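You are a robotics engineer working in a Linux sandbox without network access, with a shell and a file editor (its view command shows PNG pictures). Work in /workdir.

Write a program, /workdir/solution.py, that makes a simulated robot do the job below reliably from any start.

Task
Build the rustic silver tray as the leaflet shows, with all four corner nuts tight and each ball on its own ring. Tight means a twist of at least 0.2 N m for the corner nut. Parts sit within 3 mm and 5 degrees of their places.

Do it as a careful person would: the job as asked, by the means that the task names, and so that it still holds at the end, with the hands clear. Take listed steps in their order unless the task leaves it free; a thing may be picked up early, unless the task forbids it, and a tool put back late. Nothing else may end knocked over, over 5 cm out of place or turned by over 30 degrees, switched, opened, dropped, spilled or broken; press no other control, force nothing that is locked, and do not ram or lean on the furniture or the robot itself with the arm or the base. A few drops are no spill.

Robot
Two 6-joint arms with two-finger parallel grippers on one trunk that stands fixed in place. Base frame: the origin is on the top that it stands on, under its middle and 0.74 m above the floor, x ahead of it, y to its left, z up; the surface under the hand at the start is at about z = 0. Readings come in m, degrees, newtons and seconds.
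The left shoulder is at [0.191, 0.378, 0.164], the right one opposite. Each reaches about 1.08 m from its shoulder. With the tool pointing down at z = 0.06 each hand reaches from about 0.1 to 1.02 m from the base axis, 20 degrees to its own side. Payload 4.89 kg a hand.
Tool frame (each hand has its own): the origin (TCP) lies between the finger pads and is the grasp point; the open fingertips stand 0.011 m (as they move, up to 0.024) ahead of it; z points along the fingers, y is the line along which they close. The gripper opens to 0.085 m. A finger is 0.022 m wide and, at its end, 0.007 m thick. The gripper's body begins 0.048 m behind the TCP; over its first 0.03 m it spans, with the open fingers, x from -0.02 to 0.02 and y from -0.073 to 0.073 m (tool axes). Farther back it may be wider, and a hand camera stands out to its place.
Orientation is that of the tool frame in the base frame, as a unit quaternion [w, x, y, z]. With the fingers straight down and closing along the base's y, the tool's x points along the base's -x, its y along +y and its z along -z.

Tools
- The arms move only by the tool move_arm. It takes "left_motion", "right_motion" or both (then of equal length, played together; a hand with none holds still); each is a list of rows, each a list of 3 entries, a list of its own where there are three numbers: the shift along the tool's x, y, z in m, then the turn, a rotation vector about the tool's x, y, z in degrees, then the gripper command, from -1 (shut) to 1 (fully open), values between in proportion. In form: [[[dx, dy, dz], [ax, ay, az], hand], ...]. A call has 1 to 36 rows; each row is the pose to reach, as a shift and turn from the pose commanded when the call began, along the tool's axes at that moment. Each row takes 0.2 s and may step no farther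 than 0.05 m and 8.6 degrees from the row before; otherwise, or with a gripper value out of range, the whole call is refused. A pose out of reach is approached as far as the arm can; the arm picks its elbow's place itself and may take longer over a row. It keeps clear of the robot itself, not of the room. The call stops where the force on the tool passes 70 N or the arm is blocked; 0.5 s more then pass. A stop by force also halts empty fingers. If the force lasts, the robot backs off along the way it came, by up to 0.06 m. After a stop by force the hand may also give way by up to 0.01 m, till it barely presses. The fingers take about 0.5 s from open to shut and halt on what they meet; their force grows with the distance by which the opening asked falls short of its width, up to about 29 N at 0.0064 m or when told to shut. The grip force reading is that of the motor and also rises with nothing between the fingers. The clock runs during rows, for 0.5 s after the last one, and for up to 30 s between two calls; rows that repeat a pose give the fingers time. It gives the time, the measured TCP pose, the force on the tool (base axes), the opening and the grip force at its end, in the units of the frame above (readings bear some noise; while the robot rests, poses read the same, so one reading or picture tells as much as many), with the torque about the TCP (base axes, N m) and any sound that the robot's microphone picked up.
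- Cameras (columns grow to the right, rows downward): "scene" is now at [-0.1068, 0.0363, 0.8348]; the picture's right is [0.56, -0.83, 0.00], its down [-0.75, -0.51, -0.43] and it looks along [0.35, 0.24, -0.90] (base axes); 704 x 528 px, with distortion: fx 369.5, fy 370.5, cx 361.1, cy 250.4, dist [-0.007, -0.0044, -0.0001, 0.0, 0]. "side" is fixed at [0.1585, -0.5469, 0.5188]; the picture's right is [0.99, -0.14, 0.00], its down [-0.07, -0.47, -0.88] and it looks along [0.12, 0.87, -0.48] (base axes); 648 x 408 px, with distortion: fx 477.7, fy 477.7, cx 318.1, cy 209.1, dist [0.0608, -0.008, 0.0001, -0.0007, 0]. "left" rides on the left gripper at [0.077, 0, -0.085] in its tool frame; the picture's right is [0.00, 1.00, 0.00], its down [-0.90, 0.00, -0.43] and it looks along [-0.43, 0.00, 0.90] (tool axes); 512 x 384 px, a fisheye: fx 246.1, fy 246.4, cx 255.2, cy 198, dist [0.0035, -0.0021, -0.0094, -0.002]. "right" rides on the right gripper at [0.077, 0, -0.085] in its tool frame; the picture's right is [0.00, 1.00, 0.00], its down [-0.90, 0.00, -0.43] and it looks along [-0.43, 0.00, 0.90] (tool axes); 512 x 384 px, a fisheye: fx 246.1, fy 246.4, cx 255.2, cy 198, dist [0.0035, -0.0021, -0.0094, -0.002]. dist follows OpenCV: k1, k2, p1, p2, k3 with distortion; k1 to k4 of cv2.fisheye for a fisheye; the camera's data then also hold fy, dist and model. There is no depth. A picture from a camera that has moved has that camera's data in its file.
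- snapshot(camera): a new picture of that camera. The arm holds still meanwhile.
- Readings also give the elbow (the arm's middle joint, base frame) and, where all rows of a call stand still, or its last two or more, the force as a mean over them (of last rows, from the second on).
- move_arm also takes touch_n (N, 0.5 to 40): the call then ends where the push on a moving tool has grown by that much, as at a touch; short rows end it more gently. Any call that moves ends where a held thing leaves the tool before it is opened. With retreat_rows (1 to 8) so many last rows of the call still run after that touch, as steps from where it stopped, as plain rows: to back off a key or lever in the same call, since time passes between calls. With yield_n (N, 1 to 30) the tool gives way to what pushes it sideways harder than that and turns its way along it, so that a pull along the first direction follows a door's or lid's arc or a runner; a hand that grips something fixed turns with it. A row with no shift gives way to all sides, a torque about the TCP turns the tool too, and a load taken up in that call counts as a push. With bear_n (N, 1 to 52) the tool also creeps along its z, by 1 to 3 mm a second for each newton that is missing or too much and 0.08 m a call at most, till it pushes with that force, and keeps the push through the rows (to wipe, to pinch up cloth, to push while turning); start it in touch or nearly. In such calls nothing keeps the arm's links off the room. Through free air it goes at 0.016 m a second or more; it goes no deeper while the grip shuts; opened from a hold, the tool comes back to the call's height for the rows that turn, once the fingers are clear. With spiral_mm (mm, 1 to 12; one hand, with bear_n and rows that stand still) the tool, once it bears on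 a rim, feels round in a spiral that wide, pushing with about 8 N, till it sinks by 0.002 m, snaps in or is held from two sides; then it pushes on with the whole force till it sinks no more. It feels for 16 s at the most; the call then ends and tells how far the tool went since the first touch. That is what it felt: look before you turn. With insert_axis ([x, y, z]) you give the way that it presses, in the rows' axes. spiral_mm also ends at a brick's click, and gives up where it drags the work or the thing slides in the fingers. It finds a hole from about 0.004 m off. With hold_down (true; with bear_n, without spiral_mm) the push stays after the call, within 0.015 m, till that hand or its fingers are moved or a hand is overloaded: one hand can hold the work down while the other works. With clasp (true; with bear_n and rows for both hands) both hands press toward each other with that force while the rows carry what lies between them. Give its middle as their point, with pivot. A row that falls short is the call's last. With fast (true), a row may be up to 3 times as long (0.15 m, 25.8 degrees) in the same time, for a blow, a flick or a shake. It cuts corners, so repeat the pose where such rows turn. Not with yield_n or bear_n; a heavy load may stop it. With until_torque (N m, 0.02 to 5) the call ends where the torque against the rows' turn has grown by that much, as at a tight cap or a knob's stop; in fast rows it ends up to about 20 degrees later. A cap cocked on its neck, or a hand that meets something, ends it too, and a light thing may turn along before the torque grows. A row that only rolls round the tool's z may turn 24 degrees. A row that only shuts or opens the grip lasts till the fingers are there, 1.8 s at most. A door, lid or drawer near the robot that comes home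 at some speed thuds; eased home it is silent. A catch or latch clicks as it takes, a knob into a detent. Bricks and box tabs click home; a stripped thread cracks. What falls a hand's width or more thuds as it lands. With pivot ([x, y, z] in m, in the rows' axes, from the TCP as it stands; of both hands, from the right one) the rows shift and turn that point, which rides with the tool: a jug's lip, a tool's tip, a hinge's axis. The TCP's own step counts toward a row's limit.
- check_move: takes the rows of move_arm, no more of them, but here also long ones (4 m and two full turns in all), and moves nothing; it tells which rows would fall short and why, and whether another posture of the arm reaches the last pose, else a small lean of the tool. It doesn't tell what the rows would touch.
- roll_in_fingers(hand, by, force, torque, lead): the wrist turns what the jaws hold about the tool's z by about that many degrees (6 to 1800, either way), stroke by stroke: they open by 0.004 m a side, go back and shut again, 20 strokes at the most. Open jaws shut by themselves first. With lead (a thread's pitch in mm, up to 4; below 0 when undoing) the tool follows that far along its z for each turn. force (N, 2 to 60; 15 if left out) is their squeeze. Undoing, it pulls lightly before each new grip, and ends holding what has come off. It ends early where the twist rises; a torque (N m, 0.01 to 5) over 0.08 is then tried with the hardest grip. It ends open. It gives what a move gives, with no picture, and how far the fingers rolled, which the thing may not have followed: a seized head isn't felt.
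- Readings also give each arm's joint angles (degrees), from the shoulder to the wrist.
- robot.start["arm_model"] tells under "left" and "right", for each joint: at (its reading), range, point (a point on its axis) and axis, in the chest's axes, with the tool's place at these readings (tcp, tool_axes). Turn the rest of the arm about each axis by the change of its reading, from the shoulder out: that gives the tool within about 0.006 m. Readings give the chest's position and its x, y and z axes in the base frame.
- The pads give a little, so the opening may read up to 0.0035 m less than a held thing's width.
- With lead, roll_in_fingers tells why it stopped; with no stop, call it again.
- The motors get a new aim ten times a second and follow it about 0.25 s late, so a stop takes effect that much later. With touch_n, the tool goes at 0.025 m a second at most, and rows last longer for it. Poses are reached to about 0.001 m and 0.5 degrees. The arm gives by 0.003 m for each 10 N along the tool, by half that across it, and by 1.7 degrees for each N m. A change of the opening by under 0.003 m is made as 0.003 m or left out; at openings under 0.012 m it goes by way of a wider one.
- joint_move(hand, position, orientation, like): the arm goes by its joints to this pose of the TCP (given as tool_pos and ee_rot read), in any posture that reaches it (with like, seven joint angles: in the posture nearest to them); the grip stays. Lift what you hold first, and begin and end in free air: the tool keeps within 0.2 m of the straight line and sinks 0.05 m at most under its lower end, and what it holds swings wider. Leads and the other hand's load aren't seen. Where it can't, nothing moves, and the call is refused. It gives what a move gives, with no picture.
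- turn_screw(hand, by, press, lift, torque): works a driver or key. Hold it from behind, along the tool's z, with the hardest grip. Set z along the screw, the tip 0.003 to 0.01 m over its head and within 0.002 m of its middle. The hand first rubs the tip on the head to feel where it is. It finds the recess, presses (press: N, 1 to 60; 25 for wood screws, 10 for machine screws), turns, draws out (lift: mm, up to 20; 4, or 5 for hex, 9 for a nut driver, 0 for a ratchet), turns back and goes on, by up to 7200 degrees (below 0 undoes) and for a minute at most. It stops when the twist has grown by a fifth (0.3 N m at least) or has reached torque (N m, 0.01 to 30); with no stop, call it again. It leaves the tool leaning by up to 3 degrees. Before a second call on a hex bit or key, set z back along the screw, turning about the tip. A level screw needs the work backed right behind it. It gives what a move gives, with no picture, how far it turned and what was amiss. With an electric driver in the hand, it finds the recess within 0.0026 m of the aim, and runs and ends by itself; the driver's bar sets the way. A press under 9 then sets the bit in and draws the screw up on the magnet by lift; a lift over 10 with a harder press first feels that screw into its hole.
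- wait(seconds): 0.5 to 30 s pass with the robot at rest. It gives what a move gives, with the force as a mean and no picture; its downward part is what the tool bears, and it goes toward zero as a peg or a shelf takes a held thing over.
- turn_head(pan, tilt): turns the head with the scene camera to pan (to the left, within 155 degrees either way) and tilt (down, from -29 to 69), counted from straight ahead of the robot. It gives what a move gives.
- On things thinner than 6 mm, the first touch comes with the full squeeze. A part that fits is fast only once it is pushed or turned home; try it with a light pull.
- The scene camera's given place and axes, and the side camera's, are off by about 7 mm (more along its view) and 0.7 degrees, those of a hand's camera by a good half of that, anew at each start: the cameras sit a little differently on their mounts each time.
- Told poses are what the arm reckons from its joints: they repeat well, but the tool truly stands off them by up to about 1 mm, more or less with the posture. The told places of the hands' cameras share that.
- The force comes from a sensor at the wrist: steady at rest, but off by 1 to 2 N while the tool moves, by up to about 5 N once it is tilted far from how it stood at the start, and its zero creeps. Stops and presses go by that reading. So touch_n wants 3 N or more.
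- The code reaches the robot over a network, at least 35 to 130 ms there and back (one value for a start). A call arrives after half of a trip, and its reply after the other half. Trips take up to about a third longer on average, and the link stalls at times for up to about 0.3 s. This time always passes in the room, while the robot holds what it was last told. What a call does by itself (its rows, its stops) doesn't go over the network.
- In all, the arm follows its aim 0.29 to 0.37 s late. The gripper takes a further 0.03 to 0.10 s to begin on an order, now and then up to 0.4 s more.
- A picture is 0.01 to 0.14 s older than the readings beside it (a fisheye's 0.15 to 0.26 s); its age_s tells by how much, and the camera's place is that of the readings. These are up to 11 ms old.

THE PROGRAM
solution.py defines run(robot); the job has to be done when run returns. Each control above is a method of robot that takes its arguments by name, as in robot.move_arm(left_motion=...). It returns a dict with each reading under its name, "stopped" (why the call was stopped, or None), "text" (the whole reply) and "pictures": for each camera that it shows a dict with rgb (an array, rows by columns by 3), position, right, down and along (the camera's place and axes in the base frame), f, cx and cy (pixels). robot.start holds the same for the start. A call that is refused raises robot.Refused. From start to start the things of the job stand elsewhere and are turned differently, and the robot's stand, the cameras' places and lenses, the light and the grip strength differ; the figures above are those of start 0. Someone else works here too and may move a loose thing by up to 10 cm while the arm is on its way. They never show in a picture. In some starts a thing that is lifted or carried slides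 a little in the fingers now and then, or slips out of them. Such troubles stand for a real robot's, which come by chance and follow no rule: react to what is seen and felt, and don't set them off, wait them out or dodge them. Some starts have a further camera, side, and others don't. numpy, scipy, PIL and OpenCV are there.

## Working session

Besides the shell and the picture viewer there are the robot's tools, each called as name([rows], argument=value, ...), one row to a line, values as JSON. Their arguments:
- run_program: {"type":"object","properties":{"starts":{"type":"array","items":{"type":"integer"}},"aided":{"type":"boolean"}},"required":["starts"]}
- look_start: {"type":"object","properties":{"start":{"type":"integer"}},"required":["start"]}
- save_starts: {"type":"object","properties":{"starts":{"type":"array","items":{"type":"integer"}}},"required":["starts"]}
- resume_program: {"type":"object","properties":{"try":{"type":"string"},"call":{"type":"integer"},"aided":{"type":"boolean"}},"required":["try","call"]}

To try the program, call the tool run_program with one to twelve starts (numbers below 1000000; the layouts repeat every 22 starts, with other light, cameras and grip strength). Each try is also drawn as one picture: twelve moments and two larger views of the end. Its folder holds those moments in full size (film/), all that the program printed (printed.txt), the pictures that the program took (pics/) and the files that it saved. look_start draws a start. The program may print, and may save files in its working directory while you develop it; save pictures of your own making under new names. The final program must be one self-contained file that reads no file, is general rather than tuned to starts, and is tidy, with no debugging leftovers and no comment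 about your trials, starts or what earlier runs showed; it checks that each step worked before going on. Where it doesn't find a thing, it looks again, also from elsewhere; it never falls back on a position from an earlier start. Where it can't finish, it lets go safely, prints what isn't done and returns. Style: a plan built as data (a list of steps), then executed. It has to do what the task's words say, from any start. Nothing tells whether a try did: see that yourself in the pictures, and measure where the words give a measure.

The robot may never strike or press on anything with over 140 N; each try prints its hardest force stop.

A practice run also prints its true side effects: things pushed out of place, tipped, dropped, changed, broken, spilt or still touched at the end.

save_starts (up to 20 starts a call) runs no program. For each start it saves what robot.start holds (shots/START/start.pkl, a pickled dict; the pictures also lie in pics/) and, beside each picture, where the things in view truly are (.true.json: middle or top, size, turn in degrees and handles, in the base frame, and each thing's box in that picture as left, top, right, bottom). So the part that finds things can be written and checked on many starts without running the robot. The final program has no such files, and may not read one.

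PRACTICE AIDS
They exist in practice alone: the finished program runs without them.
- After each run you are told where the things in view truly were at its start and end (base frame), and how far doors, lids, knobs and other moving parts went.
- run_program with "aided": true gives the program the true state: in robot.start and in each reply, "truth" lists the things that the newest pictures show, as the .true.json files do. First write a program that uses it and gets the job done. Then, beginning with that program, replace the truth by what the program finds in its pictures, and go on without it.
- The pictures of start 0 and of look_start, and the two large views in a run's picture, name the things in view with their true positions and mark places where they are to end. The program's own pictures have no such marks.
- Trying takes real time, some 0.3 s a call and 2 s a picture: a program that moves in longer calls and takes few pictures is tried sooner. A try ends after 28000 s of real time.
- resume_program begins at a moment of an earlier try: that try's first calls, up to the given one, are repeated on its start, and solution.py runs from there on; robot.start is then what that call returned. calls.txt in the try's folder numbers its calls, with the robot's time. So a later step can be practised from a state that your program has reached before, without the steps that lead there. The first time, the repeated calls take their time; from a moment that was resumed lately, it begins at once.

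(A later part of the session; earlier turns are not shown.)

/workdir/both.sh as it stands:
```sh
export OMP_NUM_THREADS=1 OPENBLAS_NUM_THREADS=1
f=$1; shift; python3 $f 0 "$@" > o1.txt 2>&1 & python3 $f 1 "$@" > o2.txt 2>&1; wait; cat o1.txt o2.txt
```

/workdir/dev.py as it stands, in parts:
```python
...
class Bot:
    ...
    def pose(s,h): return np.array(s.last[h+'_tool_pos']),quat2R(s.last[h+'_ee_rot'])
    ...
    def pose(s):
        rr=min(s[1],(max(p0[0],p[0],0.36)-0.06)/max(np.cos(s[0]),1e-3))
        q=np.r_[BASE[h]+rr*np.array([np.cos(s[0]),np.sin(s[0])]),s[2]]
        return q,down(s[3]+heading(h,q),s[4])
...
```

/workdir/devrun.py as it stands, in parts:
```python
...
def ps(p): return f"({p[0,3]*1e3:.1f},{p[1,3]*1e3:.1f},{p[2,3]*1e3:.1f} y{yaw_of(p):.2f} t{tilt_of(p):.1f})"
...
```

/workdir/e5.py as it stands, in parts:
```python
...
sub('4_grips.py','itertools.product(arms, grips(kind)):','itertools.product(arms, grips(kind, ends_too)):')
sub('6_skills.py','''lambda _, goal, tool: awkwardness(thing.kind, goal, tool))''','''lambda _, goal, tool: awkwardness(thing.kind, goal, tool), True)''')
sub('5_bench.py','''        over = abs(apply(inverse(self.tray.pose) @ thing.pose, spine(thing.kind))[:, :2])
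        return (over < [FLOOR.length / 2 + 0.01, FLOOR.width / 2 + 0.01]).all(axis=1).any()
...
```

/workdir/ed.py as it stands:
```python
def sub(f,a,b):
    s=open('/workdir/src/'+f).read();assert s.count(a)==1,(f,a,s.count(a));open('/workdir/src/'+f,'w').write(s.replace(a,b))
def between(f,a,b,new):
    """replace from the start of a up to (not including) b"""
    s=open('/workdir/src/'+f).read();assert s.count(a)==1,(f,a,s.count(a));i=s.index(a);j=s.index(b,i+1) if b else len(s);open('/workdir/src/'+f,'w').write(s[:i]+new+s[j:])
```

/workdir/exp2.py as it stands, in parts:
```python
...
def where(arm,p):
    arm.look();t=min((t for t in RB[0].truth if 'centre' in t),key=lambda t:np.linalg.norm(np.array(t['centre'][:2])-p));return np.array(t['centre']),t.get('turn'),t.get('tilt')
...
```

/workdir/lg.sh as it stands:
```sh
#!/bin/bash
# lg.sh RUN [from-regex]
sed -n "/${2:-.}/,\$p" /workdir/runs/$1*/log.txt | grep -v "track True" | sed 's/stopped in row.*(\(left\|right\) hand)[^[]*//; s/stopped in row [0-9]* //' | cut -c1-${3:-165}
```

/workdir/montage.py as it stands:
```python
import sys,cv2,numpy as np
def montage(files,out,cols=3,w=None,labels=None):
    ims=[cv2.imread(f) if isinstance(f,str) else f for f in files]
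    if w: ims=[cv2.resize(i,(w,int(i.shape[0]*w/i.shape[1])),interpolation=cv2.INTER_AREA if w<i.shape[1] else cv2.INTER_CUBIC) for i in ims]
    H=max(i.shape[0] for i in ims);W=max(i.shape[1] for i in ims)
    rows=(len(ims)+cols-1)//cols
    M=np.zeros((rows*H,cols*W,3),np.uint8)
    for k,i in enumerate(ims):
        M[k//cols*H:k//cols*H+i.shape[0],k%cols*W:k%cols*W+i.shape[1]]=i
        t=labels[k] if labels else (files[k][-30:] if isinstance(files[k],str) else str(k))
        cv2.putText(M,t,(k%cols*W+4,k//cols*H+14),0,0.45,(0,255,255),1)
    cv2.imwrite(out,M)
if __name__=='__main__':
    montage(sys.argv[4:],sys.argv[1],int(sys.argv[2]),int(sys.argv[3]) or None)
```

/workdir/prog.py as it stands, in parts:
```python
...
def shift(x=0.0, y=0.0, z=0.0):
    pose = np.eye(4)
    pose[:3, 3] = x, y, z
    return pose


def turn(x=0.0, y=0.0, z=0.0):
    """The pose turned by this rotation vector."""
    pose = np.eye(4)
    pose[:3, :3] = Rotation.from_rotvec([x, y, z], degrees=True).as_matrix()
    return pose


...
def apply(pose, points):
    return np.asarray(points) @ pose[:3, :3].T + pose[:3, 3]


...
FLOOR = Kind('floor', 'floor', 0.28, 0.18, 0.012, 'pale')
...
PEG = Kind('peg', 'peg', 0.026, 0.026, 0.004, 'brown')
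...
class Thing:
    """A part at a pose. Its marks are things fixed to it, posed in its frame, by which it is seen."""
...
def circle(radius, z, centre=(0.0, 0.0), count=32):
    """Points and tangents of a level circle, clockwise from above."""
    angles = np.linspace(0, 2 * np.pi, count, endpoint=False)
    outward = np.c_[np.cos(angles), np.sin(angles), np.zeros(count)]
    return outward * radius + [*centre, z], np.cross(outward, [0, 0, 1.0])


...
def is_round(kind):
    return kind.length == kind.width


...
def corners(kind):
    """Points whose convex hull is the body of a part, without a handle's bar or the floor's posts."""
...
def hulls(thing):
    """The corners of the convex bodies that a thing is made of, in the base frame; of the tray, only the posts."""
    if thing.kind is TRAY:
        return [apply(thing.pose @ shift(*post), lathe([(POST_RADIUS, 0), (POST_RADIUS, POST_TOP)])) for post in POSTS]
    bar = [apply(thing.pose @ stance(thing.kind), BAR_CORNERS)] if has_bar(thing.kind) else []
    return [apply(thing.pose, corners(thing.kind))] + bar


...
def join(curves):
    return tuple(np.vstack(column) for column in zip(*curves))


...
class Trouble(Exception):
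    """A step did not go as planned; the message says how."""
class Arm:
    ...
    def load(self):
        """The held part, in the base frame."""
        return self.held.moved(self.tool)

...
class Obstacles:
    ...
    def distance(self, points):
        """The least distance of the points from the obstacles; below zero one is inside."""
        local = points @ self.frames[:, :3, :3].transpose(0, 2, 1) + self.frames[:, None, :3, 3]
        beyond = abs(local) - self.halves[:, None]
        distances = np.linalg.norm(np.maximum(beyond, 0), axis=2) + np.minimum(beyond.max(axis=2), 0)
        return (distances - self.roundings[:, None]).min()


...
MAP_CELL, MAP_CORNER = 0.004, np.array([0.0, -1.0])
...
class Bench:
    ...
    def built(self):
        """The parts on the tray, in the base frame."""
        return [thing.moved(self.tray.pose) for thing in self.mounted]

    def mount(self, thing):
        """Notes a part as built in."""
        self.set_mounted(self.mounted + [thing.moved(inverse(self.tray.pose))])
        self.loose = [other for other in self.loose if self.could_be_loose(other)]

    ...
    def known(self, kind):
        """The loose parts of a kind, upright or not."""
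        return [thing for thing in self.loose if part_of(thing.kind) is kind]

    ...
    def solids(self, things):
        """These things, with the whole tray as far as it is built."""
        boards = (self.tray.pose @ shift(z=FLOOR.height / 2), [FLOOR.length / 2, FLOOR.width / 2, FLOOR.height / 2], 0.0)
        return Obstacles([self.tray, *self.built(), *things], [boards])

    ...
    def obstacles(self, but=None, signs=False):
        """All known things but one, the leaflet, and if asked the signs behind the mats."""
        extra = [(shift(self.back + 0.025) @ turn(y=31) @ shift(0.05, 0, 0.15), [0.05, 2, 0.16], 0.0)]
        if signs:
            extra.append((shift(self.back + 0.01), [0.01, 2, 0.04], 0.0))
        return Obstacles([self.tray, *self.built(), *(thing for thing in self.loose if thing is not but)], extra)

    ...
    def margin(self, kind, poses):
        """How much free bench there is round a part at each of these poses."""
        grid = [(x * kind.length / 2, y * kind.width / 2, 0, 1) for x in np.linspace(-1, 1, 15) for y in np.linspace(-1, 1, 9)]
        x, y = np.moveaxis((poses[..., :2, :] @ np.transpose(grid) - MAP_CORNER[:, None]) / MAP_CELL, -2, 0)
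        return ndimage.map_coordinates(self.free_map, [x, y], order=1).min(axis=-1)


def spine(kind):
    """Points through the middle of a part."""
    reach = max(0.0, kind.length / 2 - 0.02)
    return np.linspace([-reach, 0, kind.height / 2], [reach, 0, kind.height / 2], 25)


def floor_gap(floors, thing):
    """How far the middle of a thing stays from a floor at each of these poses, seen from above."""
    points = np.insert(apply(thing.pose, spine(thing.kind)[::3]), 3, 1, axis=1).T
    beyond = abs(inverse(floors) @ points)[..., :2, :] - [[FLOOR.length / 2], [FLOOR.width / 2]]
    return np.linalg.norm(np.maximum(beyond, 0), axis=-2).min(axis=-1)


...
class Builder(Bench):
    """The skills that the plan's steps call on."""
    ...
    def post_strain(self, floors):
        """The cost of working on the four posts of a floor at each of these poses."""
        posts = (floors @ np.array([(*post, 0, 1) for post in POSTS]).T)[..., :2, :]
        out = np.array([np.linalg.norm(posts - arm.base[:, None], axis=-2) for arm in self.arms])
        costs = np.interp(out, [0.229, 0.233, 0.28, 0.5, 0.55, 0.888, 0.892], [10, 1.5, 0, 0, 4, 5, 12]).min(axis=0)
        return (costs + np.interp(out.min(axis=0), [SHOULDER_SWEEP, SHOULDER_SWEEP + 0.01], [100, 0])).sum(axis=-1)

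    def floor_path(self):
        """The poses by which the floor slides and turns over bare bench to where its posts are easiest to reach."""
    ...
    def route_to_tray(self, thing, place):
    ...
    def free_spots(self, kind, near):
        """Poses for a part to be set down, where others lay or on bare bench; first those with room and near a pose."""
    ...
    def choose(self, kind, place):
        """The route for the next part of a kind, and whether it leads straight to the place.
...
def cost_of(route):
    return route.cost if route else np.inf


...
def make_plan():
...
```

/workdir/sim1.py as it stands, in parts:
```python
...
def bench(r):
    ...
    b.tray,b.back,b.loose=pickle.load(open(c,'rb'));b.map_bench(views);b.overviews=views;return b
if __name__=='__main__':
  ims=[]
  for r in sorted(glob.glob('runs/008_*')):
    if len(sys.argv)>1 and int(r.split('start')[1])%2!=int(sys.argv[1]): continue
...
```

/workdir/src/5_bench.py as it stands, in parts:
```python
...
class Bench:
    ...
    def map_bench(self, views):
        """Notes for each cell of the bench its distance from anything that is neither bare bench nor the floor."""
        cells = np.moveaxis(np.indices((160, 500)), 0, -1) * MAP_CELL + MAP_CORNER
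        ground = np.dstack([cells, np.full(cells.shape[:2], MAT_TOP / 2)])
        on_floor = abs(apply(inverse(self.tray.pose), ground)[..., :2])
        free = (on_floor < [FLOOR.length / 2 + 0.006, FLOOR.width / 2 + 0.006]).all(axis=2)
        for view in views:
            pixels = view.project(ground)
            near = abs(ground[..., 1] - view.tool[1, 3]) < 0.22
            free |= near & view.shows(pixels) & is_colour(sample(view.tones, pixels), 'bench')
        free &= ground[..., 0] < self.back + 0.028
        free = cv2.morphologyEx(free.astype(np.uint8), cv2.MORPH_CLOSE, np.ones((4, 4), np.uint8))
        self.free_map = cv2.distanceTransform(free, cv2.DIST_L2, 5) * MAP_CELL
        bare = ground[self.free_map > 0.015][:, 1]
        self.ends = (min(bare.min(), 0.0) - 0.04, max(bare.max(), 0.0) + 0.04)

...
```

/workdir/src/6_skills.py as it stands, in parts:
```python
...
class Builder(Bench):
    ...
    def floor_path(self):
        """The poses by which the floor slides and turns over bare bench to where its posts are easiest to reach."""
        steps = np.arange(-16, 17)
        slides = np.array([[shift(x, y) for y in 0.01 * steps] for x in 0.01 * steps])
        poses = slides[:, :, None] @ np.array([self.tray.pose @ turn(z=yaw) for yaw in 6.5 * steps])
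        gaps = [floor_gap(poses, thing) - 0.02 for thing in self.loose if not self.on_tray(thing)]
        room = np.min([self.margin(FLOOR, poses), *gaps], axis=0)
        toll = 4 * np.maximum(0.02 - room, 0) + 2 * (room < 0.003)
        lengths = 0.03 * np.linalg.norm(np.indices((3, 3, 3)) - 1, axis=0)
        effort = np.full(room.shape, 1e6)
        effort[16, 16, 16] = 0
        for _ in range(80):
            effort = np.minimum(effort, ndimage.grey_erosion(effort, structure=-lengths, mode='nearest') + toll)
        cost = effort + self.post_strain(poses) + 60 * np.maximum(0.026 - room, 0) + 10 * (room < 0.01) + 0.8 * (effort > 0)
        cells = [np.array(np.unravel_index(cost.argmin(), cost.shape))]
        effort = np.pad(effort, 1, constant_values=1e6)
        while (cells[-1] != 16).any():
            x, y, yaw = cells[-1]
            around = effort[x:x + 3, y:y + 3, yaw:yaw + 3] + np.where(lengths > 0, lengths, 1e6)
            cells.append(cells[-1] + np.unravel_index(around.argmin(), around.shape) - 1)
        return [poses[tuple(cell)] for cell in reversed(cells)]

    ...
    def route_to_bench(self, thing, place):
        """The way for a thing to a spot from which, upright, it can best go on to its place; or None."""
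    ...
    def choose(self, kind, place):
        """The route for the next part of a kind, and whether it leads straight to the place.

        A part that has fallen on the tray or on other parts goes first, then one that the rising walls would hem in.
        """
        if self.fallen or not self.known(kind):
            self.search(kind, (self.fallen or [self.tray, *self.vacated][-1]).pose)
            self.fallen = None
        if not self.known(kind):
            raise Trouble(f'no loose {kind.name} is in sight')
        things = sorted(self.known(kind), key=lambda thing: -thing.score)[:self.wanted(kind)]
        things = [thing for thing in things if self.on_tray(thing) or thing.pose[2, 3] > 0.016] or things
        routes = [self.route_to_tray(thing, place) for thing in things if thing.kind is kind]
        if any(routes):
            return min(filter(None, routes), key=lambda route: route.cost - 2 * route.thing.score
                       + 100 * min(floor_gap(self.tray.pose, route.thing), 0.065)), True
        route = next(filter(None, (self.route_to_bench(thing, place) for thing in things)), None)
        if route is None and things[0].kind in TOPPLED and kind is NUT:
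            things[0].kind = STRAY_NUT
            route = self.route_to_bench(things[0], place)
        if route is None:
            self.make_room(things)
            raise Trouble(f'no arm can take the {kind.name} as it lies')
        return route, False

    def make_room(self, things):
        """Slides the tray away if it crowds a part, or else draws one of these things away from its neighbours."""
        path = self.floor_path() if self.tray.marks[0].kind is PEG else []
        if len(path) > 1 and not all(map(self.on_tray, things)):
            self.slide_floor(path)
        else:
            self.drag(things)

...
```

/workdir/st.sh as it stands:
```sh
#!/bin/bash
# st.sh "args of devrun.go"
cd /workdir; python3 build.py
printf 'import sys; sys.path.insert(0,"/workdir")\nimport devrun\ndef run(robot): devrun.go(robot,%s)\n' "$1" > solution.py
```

```bash
cd /workdir && sed -i "s/^wrapm(Builder,'make_room'.*/wrapm(Builder,'drag',lambda s,r,t:log('  dragged',[x.kind.name+ps(x.pose) for x in t]))/" devrun.py && ./st.sh 'resume=("039_start59",9),stop=10' && cat > sim2.py <<'E'
"""offline Monte Carlo: displaced parts, other floor poses"""
from sim1 import *
def displace(b,rng,n):
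    moved=[]
    for _ in range(200):
        if len(moved)>=n: break
        t=b.loose[rng.integers(len(b.loose))]
        d=rng.uniform(.02,.1)*turn(z=rng.uniform(0,360))[:2,0]
        yaw=0 if is_round(t.kind) else rng.choice([0,180])+rng.normal()*15
        p=shift(*(t.pose[:2,3]+d))@turn(z=yaw)
        c=Thing(t.kind,shift(z=0 if b.margin(PEG,p)>0 else .008)@p)
        pts=apply(c.pose,np.linspace([-t.kind.length/2+t.kind.width/2,0,.004],[t.kind.length/2-t.kind.width/2,0,.004],25))
        if b.solids([o for o in b.loose if o is not t]).distance(pts)<t.kind.width/2+.004 or pts[:,0].max()>b.back-t.kind.width/2: continue
        if min(np.linalg.norm(pts[:,:2]-a.base,axis=1).min() for a in b.arms)<.12: continue
        t.pose=c.pose;moved.append(t)
        cells=np.moveaxis(np.indices(b.free_map.shape),0,-1)*MAP_CELL+MAP_CORNER
        dist=np.linalg.norm(cells[:,:,None]-pts[:,:2],axis=-1).min(axis=-1)-t.kind.width/2
        b.free_map=np.minimum(b.free_map,np.maximum(dist,0))
    return moved
class Blocked(Exception): pass
def blocked(s,things): raise Blocked(things)
Builder.make_room=blocked
def trial(b0,seed,verbose=False):
    b=copy.deepcopy(b0);rng=np.random.default_rng(seed)
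    for _ in range(100):
        p=shift(rng.uniform(-.04,.03),rng.uniform(-.03,.03))@b0.tray.pose@turn(z=rng.uniform(0,360))
        if b.margin(FLOOR,p)>.004 and min(np.linalg.norm(apply(p,corners(FLOOR))[:,:2]-a.base,axis=1).min() for a in b.arms)>.1: b.tray=replace(b.tray,pose=p);break
    moved=displace(b,rng,3);path=b.floor_path()
    head=f'{seed} {ps(path[0])}->{ps(path[-1])} strain {b.post_strain(path[-1]):.1f}'
    b.tray=replace(b.tray,pose=path[-1]);out=[];bad=b.post_strain(path[-1])>=100
    for i,st in list(enumerate(make_plan()))[2:22]:
        k,pl=st.arguments
        if not any(t.kind is k for t in b.loose): continue
        try: ro,direct=b.choose(k,pl)
        except Blocked as e:
            t=e.args[0][0];bad=True;pickle.dump((b,i),open(f'/tmp/mc_{seed}.pkl','wb'))
            out.append(f'FAIL{i}:{k.name}{ps(t.pose)}gap{floor_gap(b.tray.pose,t)*1e3:.0f},nb{1e3*b.obstacles(t,signs=True).distance(apply(t.pose,spine(k))):.0f}');b.loose.remove(t);b.mount(Thing(k,b.tray.pose@pl));continue
        b.loose.remove(ro.thing);b.vacated.append(ro.thing)
        if not direct: out.append(f'relay{i}')
        if ro.cost>9: out.append(f'cost{i}:{ro.cost:.0f}')
        b.mount(Thing(k,b.tray.pose@pl))
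    print('BAD' if bad else 'ok',head if bad else seed,' '.join(out) if bad else '',flush=True)
if __name__=='__main__':
    t0=time.time();B=[bench(r) for r in sorted(glob.glob('runs/008_*'))]
    for b in B: b.overviews=None
    for seed in range(int(sys.argv[2])+int(sys.argv[1]),100000,2):
        if time.time()-t0>float(sys.argv[3]): break
        trial(B[seed//2%len(B)],seed)
E
ls -d runs/008_* | tr '\n' ' '; sh both.sh sim2.py 0 480 > mc.txt; grep -c "^ok" mc.txt; grep -v "^ok" mc.txt | cut -c1-260
```

```text
runs/008_start10 runs/008_start14 runs/008_start15 runs/008_start16 runs/008_start17 runs/008_start18 runs/008_start28 runs/008_start3 runs/008_start7 runs/008_start8 58
BAD 8 (304.8,313.3,-2.7 y-179.45 t0.0)->(364.8,253.3,-2.7 y-179.45 t0.0) strain 4.6 FAIL5:short slat(302.6,714.6,6.5 y-0.10 t0.4)gap371,nb33
BAD 50 (311.4,372.3,-0.7 y-174.86 t0.0)->(371.4,332.3,-0.7 y-103.36 t0.0) strain 0.3 FAIL9:handle(330.9,164.0,0.0 y169.01 t0.0)gap30,nb31
BAD 60 (273.5,-251.4,-2.7 y2.45 t0.0)->(353.5,-201.4,-2.7 y-23.55 t0.0) strain 1.0 FAIL13:cap nut(164.6,-508.5,0.0 y-0.00 t0.0)gap267,nb112
BAD 57 (235.1,314.2,-4.2 y83.43 t0.0)->(335.1,314.2,-4.2 y89.93 t0.0) strain 5.0 FAIL12:cap nut(69.3,1.1,8.0 y-0.00 t0.0)gap247,nb98
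```

resume_program(try="039_start59", call=259, aided=true)

```text
start 59: the program ran to its end; ended at 671 s after 45 calls; force stops 0; side effects: none; picture: runs/040_start59/film.png
truly, at the start (base frame, m): plank floor middle [0.305, -0.3, 0.035], turned 169.0 degrees; long slat middle [0.368, -0.12, 0.014], turned 0.0 degrees; long slat middle [0.368, -0.074, 0.014], turned 0.0 degrees; long slat middle [0.368, -0.028, 0.014], turned 0.0 degrees; long slat middle [0.368, 0.018, 0.014], turned 0.0 degrees; short slat middle [0.353, 0.064, 0.014], turned 0.0 degrees; short slat middle [0.353, 0.11, 0.014], turned 0.0 degrees; tray handle middle [0.352, -0.48, 0.028], turned 165.0 degrees; tray handle middle [0.353, -0.568, 0.03], turned 0.0 degrees; ball ring middle [0.276, -0.679, 0.016], turned -90.0 degrees; white plastered ball middle [0.258, -0.743, 0.033], turned -90.0 degrees; ball ring middle [0.349, -0.679, 0.016], turned -90.0 degrees; large silver ball middle [0.331, -0.743, 0.039], turned -90.0 degrees; ball ring middle [0.422, -0.679, 0.016], turned -90.0 degrees; small silver ball middle [0.404, -0.743, 0.029], turned -90.0 degrees; ball ring middle [0.495, -0.679, 0.016], turned -90.0 degrees
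truly, at the end (base frame, m): plank floor middle [0.418, -0.306, 0.035], turned 88.0 degrees; long slat middle [0.493, -0.309, 0.018], turned 88.0 degrees; long slat middle [0.343, -0.303, 0.042], turned 88.0 degrees; long slat middle [0.493, -0.309, 0.042], turned 88.0 degrees; long slat middle [0.343, -0.303, 0.018], turned 88.0 degrees; short slat middle [0.423, -0.181, 0.03], turned -2.0 degrees; short slat middle [0.414, -0.43, 0.03], turned 178.0 degrees; tray handle middle [0.423, -0.182, 0.07], turned 178.0 degrees; tray handle middle [0.413, -0.431, 0.07], turned -2.0 degrees; ball ring middle [0.276, -0.679, 0.016], turned -90.0 degrees; white plastered ball middle [0.258, -0.743, 0.033], turned -90.0 degrees; ball ring middle [0.349, -0.679, 0.016], turned -90.0 degrees; large silver ball middle [0.331, -0.743, 0.039], turned -90.0 degrees; ball ring middle [0.422, -0.679, 0.016], turned -90.0 degrees; small silver ball middle [0.404, -0.743, 0.029], turned -90.0 degrees; ball ring middle [0.495, -0.679, 0.016], turned -90.0 degrees
real 54
```

```bash
cd /workdir && ./lg.sh 040_start59 "step 9" 200 | head -24; cat > t23.py <<'E'
from sim1 import *
def plot(b,f,hl=None):
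    S=800;im=np.zeros((int(.7*S),int(2*S*.95),3),np.uint8)
    px=lambda p:np.int32(np.c_[(.95-p[:,1])*S,(.7-p[:,0])*S])
    g=np.indices(im.shape[:2]);x=.7-g[0]/S;y=.95-g[1]/S
    im[:]=np.where(ndimage.map_coordinates(b.free_map,[x/MAP_CELL,(y+1)/MAP_CELL],order=1)>0,150,70)[...,None]
    cv2.polylines(im,[cv2.convexHull(px(apply(b.tray.pose,corners(FLOOR))))],True,(255,255,255),1)
    for t in b.built()+b.loose: cv2.fillPoly(im,[cv2.convexHull(px(hulls(t)[0]))],(0,0,255) if t in (hl or []) else (0,200,255) if t in b.loose else (200,255,200))
    for a in b.arms: cv2.circle(im,tuple(map(int,px(a.base[None])[0])),int(.075*S),(255,100,0),-1)
    return im
if __name__=='__main__':
    ims=[]
    for s in sys.argv[1:]:
        b,i=pickle.load(open(f'/tmp/mc_{s}.pkl','rb'));k,pl=make_plan()[i].arguments
        ims.append(plot(b,None,b.known(k)))
        t=b.known(k)[0];sp=b.free_spots(k,t.pose);print(s,len(sp),[cost_of(b.route_to_tray(Thing(k,x),pl)) for x in sp[:5]])
    montage(ims,'v/m1.png',1,1100,sys.argv[1:])
E
python3 t23.py 8 50
```

```text
[259] == step 9 layer 4: handle 2 clock 565.5 real 0
[259] choose handle left cost 8.29 (352.8,-485.1,5.7 y-15.22 t11.4) tool (289.7,-465.4,28.1 y-14.95 t6.2) RELAY handle (260.0,-235.2,25.7 y-90.00 t0.0)
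[265]   examine True (351.3,-486.3,6.1 y-15.61 t11.2) 0.66
[270]   held [-65.55  -0.99  26.09  -0.     0.     0.  ] 0.00 gap 0.0224 TRUE-est [ 0.2  1.6 -1. ] tilt 10
[270]   carry 0.3
[272]   touch (261.2,-234.6,26.2 y-90.00 t0.5) dz 6.1
[274] choose handle left cost 2.06 (260.4,-300.3,0.5 y90.00 t0.5) tool (260.3,-300.2,26.2 y90.00 t0.4) -> (423.6,-180.4,73.7 y177.83 t0.0)
[278]   examine True (261.4,-300.8,0.6 y89.90 t0.6) 0.77
[284]   held [ 0.37  0.2  26.1  -0.    0.   -0.08] 0.73 gap 0.0221 TRUE-est [-1.  -1.5  0.7] tilt 0
[284]   carry 0.3
[287]   held [ 0.37  0.2  26.1  -0.    0.   -0.08] 0.73 gap 0.0221 TRUE-est [-0.2  0.4  0.7] tilt 0
[292]   held [ 0.37  0.2  26.1  -0.    0.   -0.08] 0.73 gap 0.0221 TRUE-est [0.1 0.3 0.2] tilt 0
[292]   misfit 1.28 line_up 0.73 [-0.26 -1.   29.2   0.   -0.11  0.2 ]
[294]   held [ 0.37  0.2  26.1  -0.   -0.   -0.08] 0.73 gap 0.0221 TRUE-est [-0.7  0.1 -0.1] tilt 1
[294]   misfit 0.69 line_up 0.73 [ 0.54  0.07 28.89  0.34  0.35 -0.27]
[295]   touch (422.8,-181.2,97.4 y177.48 t0.5) dz 8.3
[296]   bear held z 48.6 grip 36.0 F[-0.9  0.3  4.3] M[ 0.1  -0.19  0.05] gap 0.0221
[297]   touch (422.4,-181.8,74.7 y177.48 t0.6) dz 3.6
[297]   slip_on True held z 48.6 grip 36.1 F[-0.1 -0.6  0.7] M[ 0.11  0.13 -0.02] gap 0.0221
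[304]   misfit 0.63 sighted 0.50 [ 0.39 -0.42  0.86 -0.   -0.18 -0.06]
[304]   sighted True z 48.9 t0.2 0.50
[304] ## done: layer 4: handle 2
8 22 [inf, inf, inf, inf, inf]
50 28 [np.float64(1.216877642588631), np.float64(1.3142974672291134), np.float64(1.0924043876852512), np.float64(1.0924043876852512), np.float64(1.0924715374612655)]
```

View /workdir/v/m1.png

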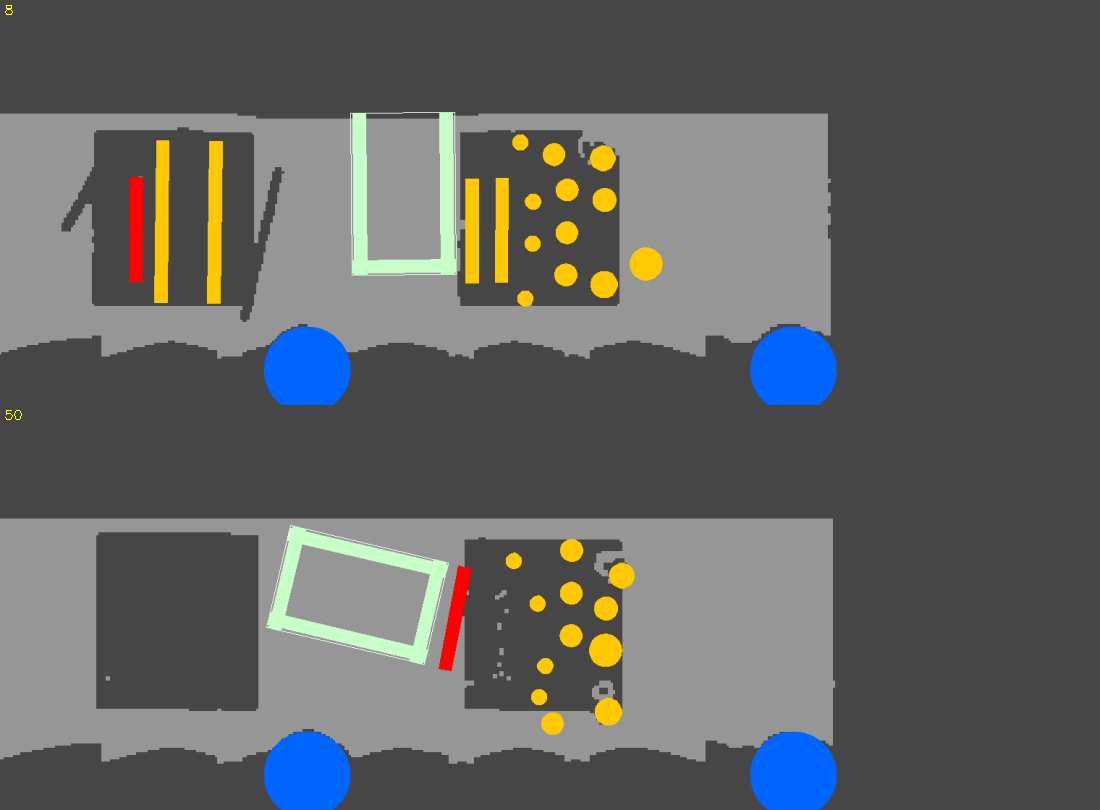

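save_starts(starts=[1100,1101,1102,1103,1104,1105,1106,1107,1108,1109,1110,1111,1112,1113,1114,1115,1116,1117,1118,1119])

```text
shots/1100: start.pkl, pics/000_scene.true.json, pics/000_right.true.json, pics/000_left.true.json, pics/000_side.true.json
shots/1101: start.pkl, pics/000_scene.true.json, pics/000_right.true.json, pics/000_left.true.json, pics/000_side.true.json
shots/1102: start.pkl, pics/000_scene.true.json, pics/000_right.true.json, pics/000_left.true.json, pics/000_side.true.json
shots/1103: start.pkl, pics/000_scene.true.json, pics/000_right.true.json, pics/000_left.true.json, pics/000_side.true.json
shots/1104: start.pkl, pics/000_scene.true.json, pics/000_right.true.json, pics/000_left.true.json, pics/000_side.true.json
shots/1105: start.pkl, pics/000_scene.true.json, pics/000_right.true.json, pics/000_left.true.json, pics/000_side.true.json
shots/1106: start.pkl, pics/000_scene.true.json, pics/000_right.true.json, pics/000_left.true.json, pics/000_side.true.json
shots/1107: start.pkl, pics/000_scene.true.json, pics/000_right.true.json, pics/000_left.true.json, pics/000_side.true.json
shots/1108: start.pkl, pics/000_scene.true.json, pics/000_right.true.json, pics/000_left.true.json, pics/000_side.true.json
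shots/1109: start.pkl, pics/000_scene.true.json, pics/000_right.true.json, pics/000_left.true.json, pics/000_side.true.json
shots/1110: start.pkl, pics/000_scene.true.json, pics/000_right.true.json, pics/000_left.true.json, pics/000_side.true.json
shots/1111: start.pkl, pics/000_scene.true.json, pics/000_right.true.json, pics/000_left.true.json, pics/000_side.true.json
shots/1112: start.pkl, pics/000_scene.true.json, pics/000_right.true.json, pics/000_left.true.json, pics/000_side.true.json
shots/1113: start.pkl, pics/000_scene.true.json, pics/000_right.true.json, pics/000_left.true.json, pics/000_side.true.json
shots/1114: start.pkl, pics/000_scene.true.json, pics/000_right.true.json, pics/000_left.true.json, pics/000_side.true.json
shots/1115: start.pkl, pics/000_scene.true.json, pics/000_right.true.json, pics/000_left.true.json, pics/000_side.true.json
shots/1116: start.pkl, pics/000_scene.true.json, pics/000_right.true.json, pics/000_left.true.json, pics/000_side.true.json
shots/1117: start.pkl, pics/000_scene.true.json, pics/000_right.true.json, pics/000_left.true.json, pics/000_side.true.json
shots/1118: start.pkl, pics/000_scene.true.json, pics/000_right.true.json, pics/000_left.true.json, pics/000_side.true.json
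shots/1119: start.pkl, pics/000_scene.true.json, pics/000_right.true.json, pics/000_left.true.json, pics/000_side.true.json
```

save_starts(starts=[1122,1123,1124,1125,1126,1127,1128,1129,1130,1131,1132,1133,1134,1135,1136,1137,1138,1139,1140,1141])

```text
shots/1122: start.pkl, pics/000_scene.true.json, pics/000_right.true.json, pics/000_left.true.json, pics/000_side.true.json
shots/1123: start.pkl, pics/000_scene.true.json, pics/000_right.true.json, pics/000_left.true.json, pics/000_side.true.json
shots/1124: start.pkl, pics/000_scene.true.json, pics/000_right.true.json, pics/000_left.true.json, pics/000_side.true.json
shots/1125: start.pkl, pics/000_scene.true.json, pics/000_right.true.json, pics/000_left.true.json, pics/000_side.true.json
shots/1126: start.pkl, pics/000_scene.true.json, pics/000_right.true.json, pics/000_left.true.json, pics/000_side.true.json
shots/1127: start.pkl, pics/000_scene.true.json, pics/000_right.true.json, pics/000_left.true.json, pics/000_side.true.json
shots/1128: start.pkl, pics/000_scene.true.json, pics/000_right.true.json, pics/000_left.true.json, pics/000_side.true.json
shots/1129: start.pkl, pics/000_scene.true.json, pics/000_right.true.json, pics/000_left.true.json, pics/000_side.true.json
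shots/1130: start.pkl, pics/000_scene.true.json, pics/000_right.true.json, pics/000_left.true.json, pics/000_side.true.json
shots/1131: start.pkl, pics/000_scene.true.json, pics/000_right.true.json, pics/000_left.true.json, pics/000_side.true.json
shots/1132: start.pkl, pics/000_scene.true.json, pics/000_right.true.json, pics/000_left.true.json, pics/000_side.true.json
shots/1133: start.pkl, pics/000_scene.true.json, pics/000_right.true.json, pics/000_left.true.json, pics/000_side.true.json
shots/1134: start.pkl, pics/000_scene.true.json, pics/000_right.true.json, pics/000_left.true.json, pics/000_side.true.json
shots/1135: start.pkl, pics/000_scene.true.json, pics/000_right.true.json, pics/000_left.true.json, pics/000_side.true.json
shots/1136: start.pkl, pics/000_scene.true.json, pics/000_right.true.json, pics/000_left.true.json, pics/000_side.true.json
shots/1137: start.pkl, pics/000_scene.true.json, pics/000_right.true.json, pics/000_left.true.json, pics/000_side.true.json
shots/1138: start.pkl, pics/000_scene.true.json, pics/000_right.true.json, pics/000_left.true.json, pics/000_side.true.json
shots/1139: start.pkl, pics/000_scene.true.json, pics/000_right.true.json, pics/000_left.true.json, pics/000_side.true.json
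shots/1140: start.pkl, pics/000_scene.true.json, pics/000_right.true.json, pics/000_left.true.json, pics/000_side.true.json
shots/1141: start.pkl, pics/000_scene.true.json, pics/000_right.true.json, pics/000_left.true.json, pics/000_side.true.json
```

save_starts(starts=[1144,1145,1146,1147,1148,1149,1150,1151,1152,1153,1154,1155,1156,1157,1158,1159,1160,1161,1162,1163])

```text
shots/1144: start.pkl, pics/000_scene.true.json, pics/000_right.true.json, pics/000_left.true.json, pics/000_side.true.json
shots/1145: start.pkl, pics/000_scene.true.json, pics/000_right.true.json, pics/000_left.true.json, pics/000_side.true.json
shots/1146: start.pkl, pics/000_scene.true.json, pics/000_right.true.json, pics/000_left.true.json, pics/000_side.true.json
shots/1147: start.pkl, pics/000_scene.true.json, pics/000_right.true.json, pics/000_left.true.json, pics/000_side.true.json
shots/1148: start.pkl, pics/000_scene.true.json, pics/000_right.true.json, pics/000_left.true.json, pics/000_side.true.json
shots/1149: start.pkl, pics/000_scene.true.json, pics/000_right.true.json, pics/000_left.true.json, pics/000_side.true.json
shots/1150: start.pkl, pics/000_scene.true.json, pics/000_right.true.json, pics/000_left.true.json, pics/000_side.true.json
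shots/1151: start.pkl, pics/000_scene.true.json, pics/000_right.true.json, pics/000_left.true.json, pics/000_side.true.json
shots/1152: start.pkl, pics/000_scene.true.json, pics/000_right.true.json, pics/000_left.true.json, pics/000_side.true.json
shots/1153: start.pkl, pics/000_scene.true.json, pics/000_right.true.json, pics/000_left.true.json, pics/000_side.true.json
shots/1154: start.pkl, pics/000_scene.true.json, pics/000_right.true.json, pics/000_left.true.json, pics/000_side.true.json
shots/1155: start.pkl, pics/000_scene.true.json, pics/000_right.true.json, pics/000_left.true.json, pics/000_side.true.json
shots/1156: start.pkl, pics/000_scene.true.json, pics/000_right.true.json, pics/000_left.true.json, pics/000_side.true.json
shots/1157: start.pkl, pics/000_scene.true.json, pics/000_right.true.json, pics/000_left.true.json, pics/000_side.true.json
shots/1158: start.pkl, pics/000_scene.true.json, pics/000_right.true.json, pics/000_left.true.json, pics/000_side.true.json
shots/1159: start.pkl, pics/000_scene.true.json, pics/000_right.true.json, pics/000_left.true.json, pics/000_side.true.json
shots/1160: start.pkl, pics/000_scene.true.json, pics/000_right.true.json, pics/000_left.true.json, pics/000_side.true.json
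shots/1161: start.pkl, pics/000_scene.true.json, pics/000_right.true.json, pics/000_left.true.json, pics/000_side.true.json
shots/1162: start.pkl, pics/000_scene.true.json, pics/000_right.true.json, pics/000_left.true.json, pics/000_side.true.json
shots/1163: start.pkl, pics/000_scene.true.json, pics/000_right.true.json, pics/000_left.true.json, pics/000_side.true.json
```

```bash
cd /workdir && head -c 500 shots/1100/pics/000_scene.true.json; echo; cat > t24.py <<'E'
import json,glob,pickle,numpy as np,cv2
from montage import montage
def things(s):
    T=[]
    for f in glob.glob(f'shots/{s}/pics/*.true.json'):
        d=json.load(open(f));d=d['things'] if isinstance(d,dict) else d
        for t in d:
            if 'centre' in t and not any(np.allclose(t['centre'],u['centre'],atol=.002) for u in T): T.append(t)
    return T
if __name__=='__main__':
  ims=[];lab=[]
  SZ={'plank floor':(.28,.18),'long slat':(.28,.022),'short slat':(.18,.022),'tray handle':(.18,.022)}
  for l in range(20):
    S=420;im=np.full((int(.6*S),int(1.8*S),3),255,np.uint8);px=lambda p:np.int32(np.c_[(.9-p[:,1])*S,(.6-p[:,0])*S])
    for k,col in enumerate([(0,0,220),(0,150,0),(220,0,0)]):
        s=1100+22*k+l
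        for t in things(s):
            c=np.array(t['centre'][:2]);n=t['name']
            if n in SZ:
                a=np.radians(t.get('yaw',0));R=np.array([[np.cos(a),-np.sin(a)],[np.sin(a),np.cos(a)]])
                cv2.polylines(im,[px(c+(np.array([[1,1],[1,-1],[-1,-1],[-1,1]])*SZ[n]/2)@R.T)],True,col,1)
            else: cv2.circle(im,tuple(map(int,px(c[None])[0])),int(.02*S),col,1)
        st=pickle.load(open(f'shots/{s}/start.pkl','rb'))
        for h in('left','right'): cv2.circle(im,tuple(map(int,px(np.array([st['arm_model'][h]['point'][0][:2]]))[0])),int(.075*S),col,1)
    ims.append(im);lab.append(str(l))
  montage(ims,'v/m1.png',3,640,lab)
E
python3 t24.py
```

```text
{"time_s": 0.0, "things": [{"name": "plank floor", "centre": [0.296, 0.332, 0.035], "size": [0.28, 0.18, 0.07], "yaw": -89.0, "tilt": 0, "foot_top_z": [0.0, 0.071], "box": [290, 134, 397, 247]}, {"name": "long slat", "centre": [0.318, 0.53, 0.014], "size": [0.28, 0.022, 0.012], "yaw": 0.0, "tilt": 0, "foot_top_z": [0.008, 0.02], "box": [285, 112, 304, 135]}, {"name": "long slat", "centre": [0.318, 0.576, 0.014], "size": [0.28, 0.022, 0.012], "yaw": 0.0, "tilt": 0, "foot_top_z": [0.008, 0.02], "b
```

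View /workdir/v/m1.png

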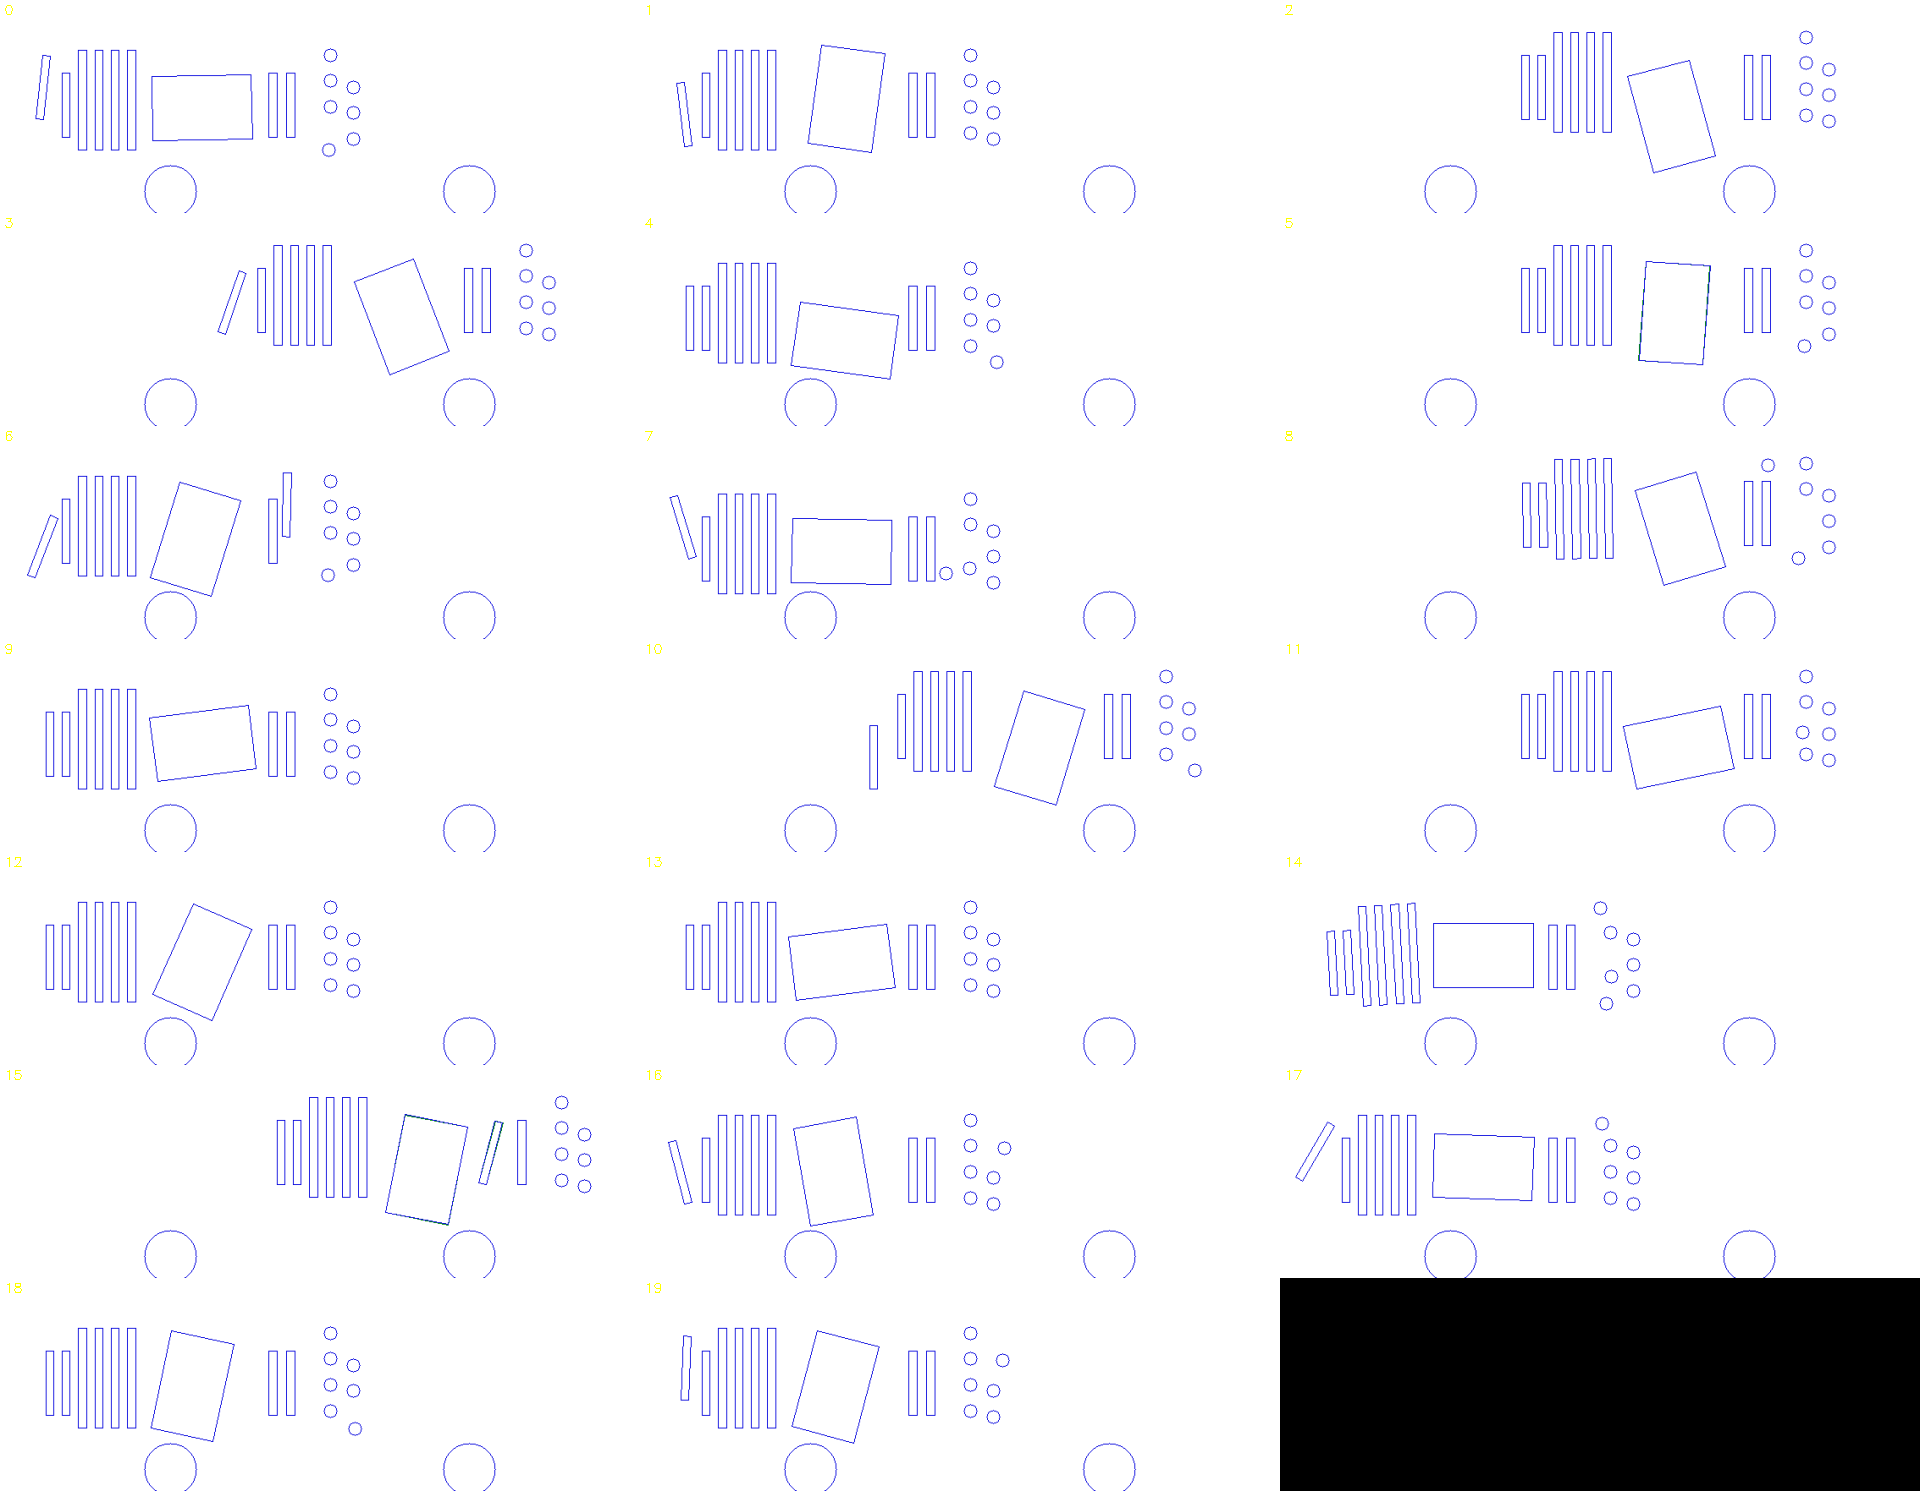

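```bash
cd /workdir && cat > e6.py <<'E'
from ed import *
sub('5_bench.py','''        """Notes for each cell of the bench its distance from anything that is neither bare bench nor the floor."""''','''        """Notes for each cell its distance from anything that is neither bare bench nor the floor; below zero, within it."""''')
sub('5_bench.py','''        self.free_map = cv2.distanceTransform(free, cv2.DIST_L2, 5) * MAP_CELL
''','''        self.free_map = (ndimage.distance_transform_edt(free) - ndimage.distance_transform_edt(1 - free)) * MAP_CELL
''')
sub('6_skills.py','''        toll = 4 * np.maximum(0.02 - room, 0) + 2 * (room < 0.003)
''','''        toll = np.interp(room, [-0.1, 0.002, 0.003, 0.02], [20, 1, 0.07, 0])
''')
sub('6_skills.py','''        cost = effort + self.post_strain(poses) + 60 * np.maximum(0.026 - room, 0) + 10 * (room < 0.01) + 0.8 * (effort > 0)
''','''        cramp = np.interp(room, [-0.01, 0.009, 0.01, 0.026], [60, 11, 1, 0])
        cost = effort + self.post_strain(poses) + cramp + 0.8 * (effort > 0)
''')
between('6_skills.py','''        routes = [self.route_to_tray(thing, place) for thing in things if thing.kind is kind]''','''    def make_room(self''','''        hemmed = [thing for thing in things if floor_gap(self.tray.pose, thing) < 0.055]
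        for group in (hemmed, [thing for thing in things if thing not in hemmed]):
            routes = [self.route_to_tray(thing, place) for thing in group if thing.kind is kind]
            if any(routes):
                return min(filter(None, routes), key=lambda route: route.cost - 2 * route.thing.score), True
            strays = [thing for thing in group if thing.kind.upright is NUT]
            for thing in group + [replace(thing, kind=STRAY_NUT) for thing in strays]:
                route = self.route_to_bench(thing, place)
                if route:
                    return route, False
        self.make_room(things)
        raise Trouble(f'no arm can take the {kind.name} as it lies')

''')
E
grep -n "STRAY\|self.loose.index\|self.loose.remove" src/*.py
```

```text
src/1_parts.py:109:STRAY_NUT = replace(NUT, name='stray cap nut', upright=NUT)
src/2_vision.py:356:        if kind is STRAY_NUT:
src/5_bench.py:230:        self.loose.remove(thing)
src/6_skills.py:150:            things[0].kind = STRAY_NUT
src/6_skills.py:209:        self.loose[self.loose.index(expected)] = thing
src/6_skills.py:237:        self.loose.remove(thing)
```

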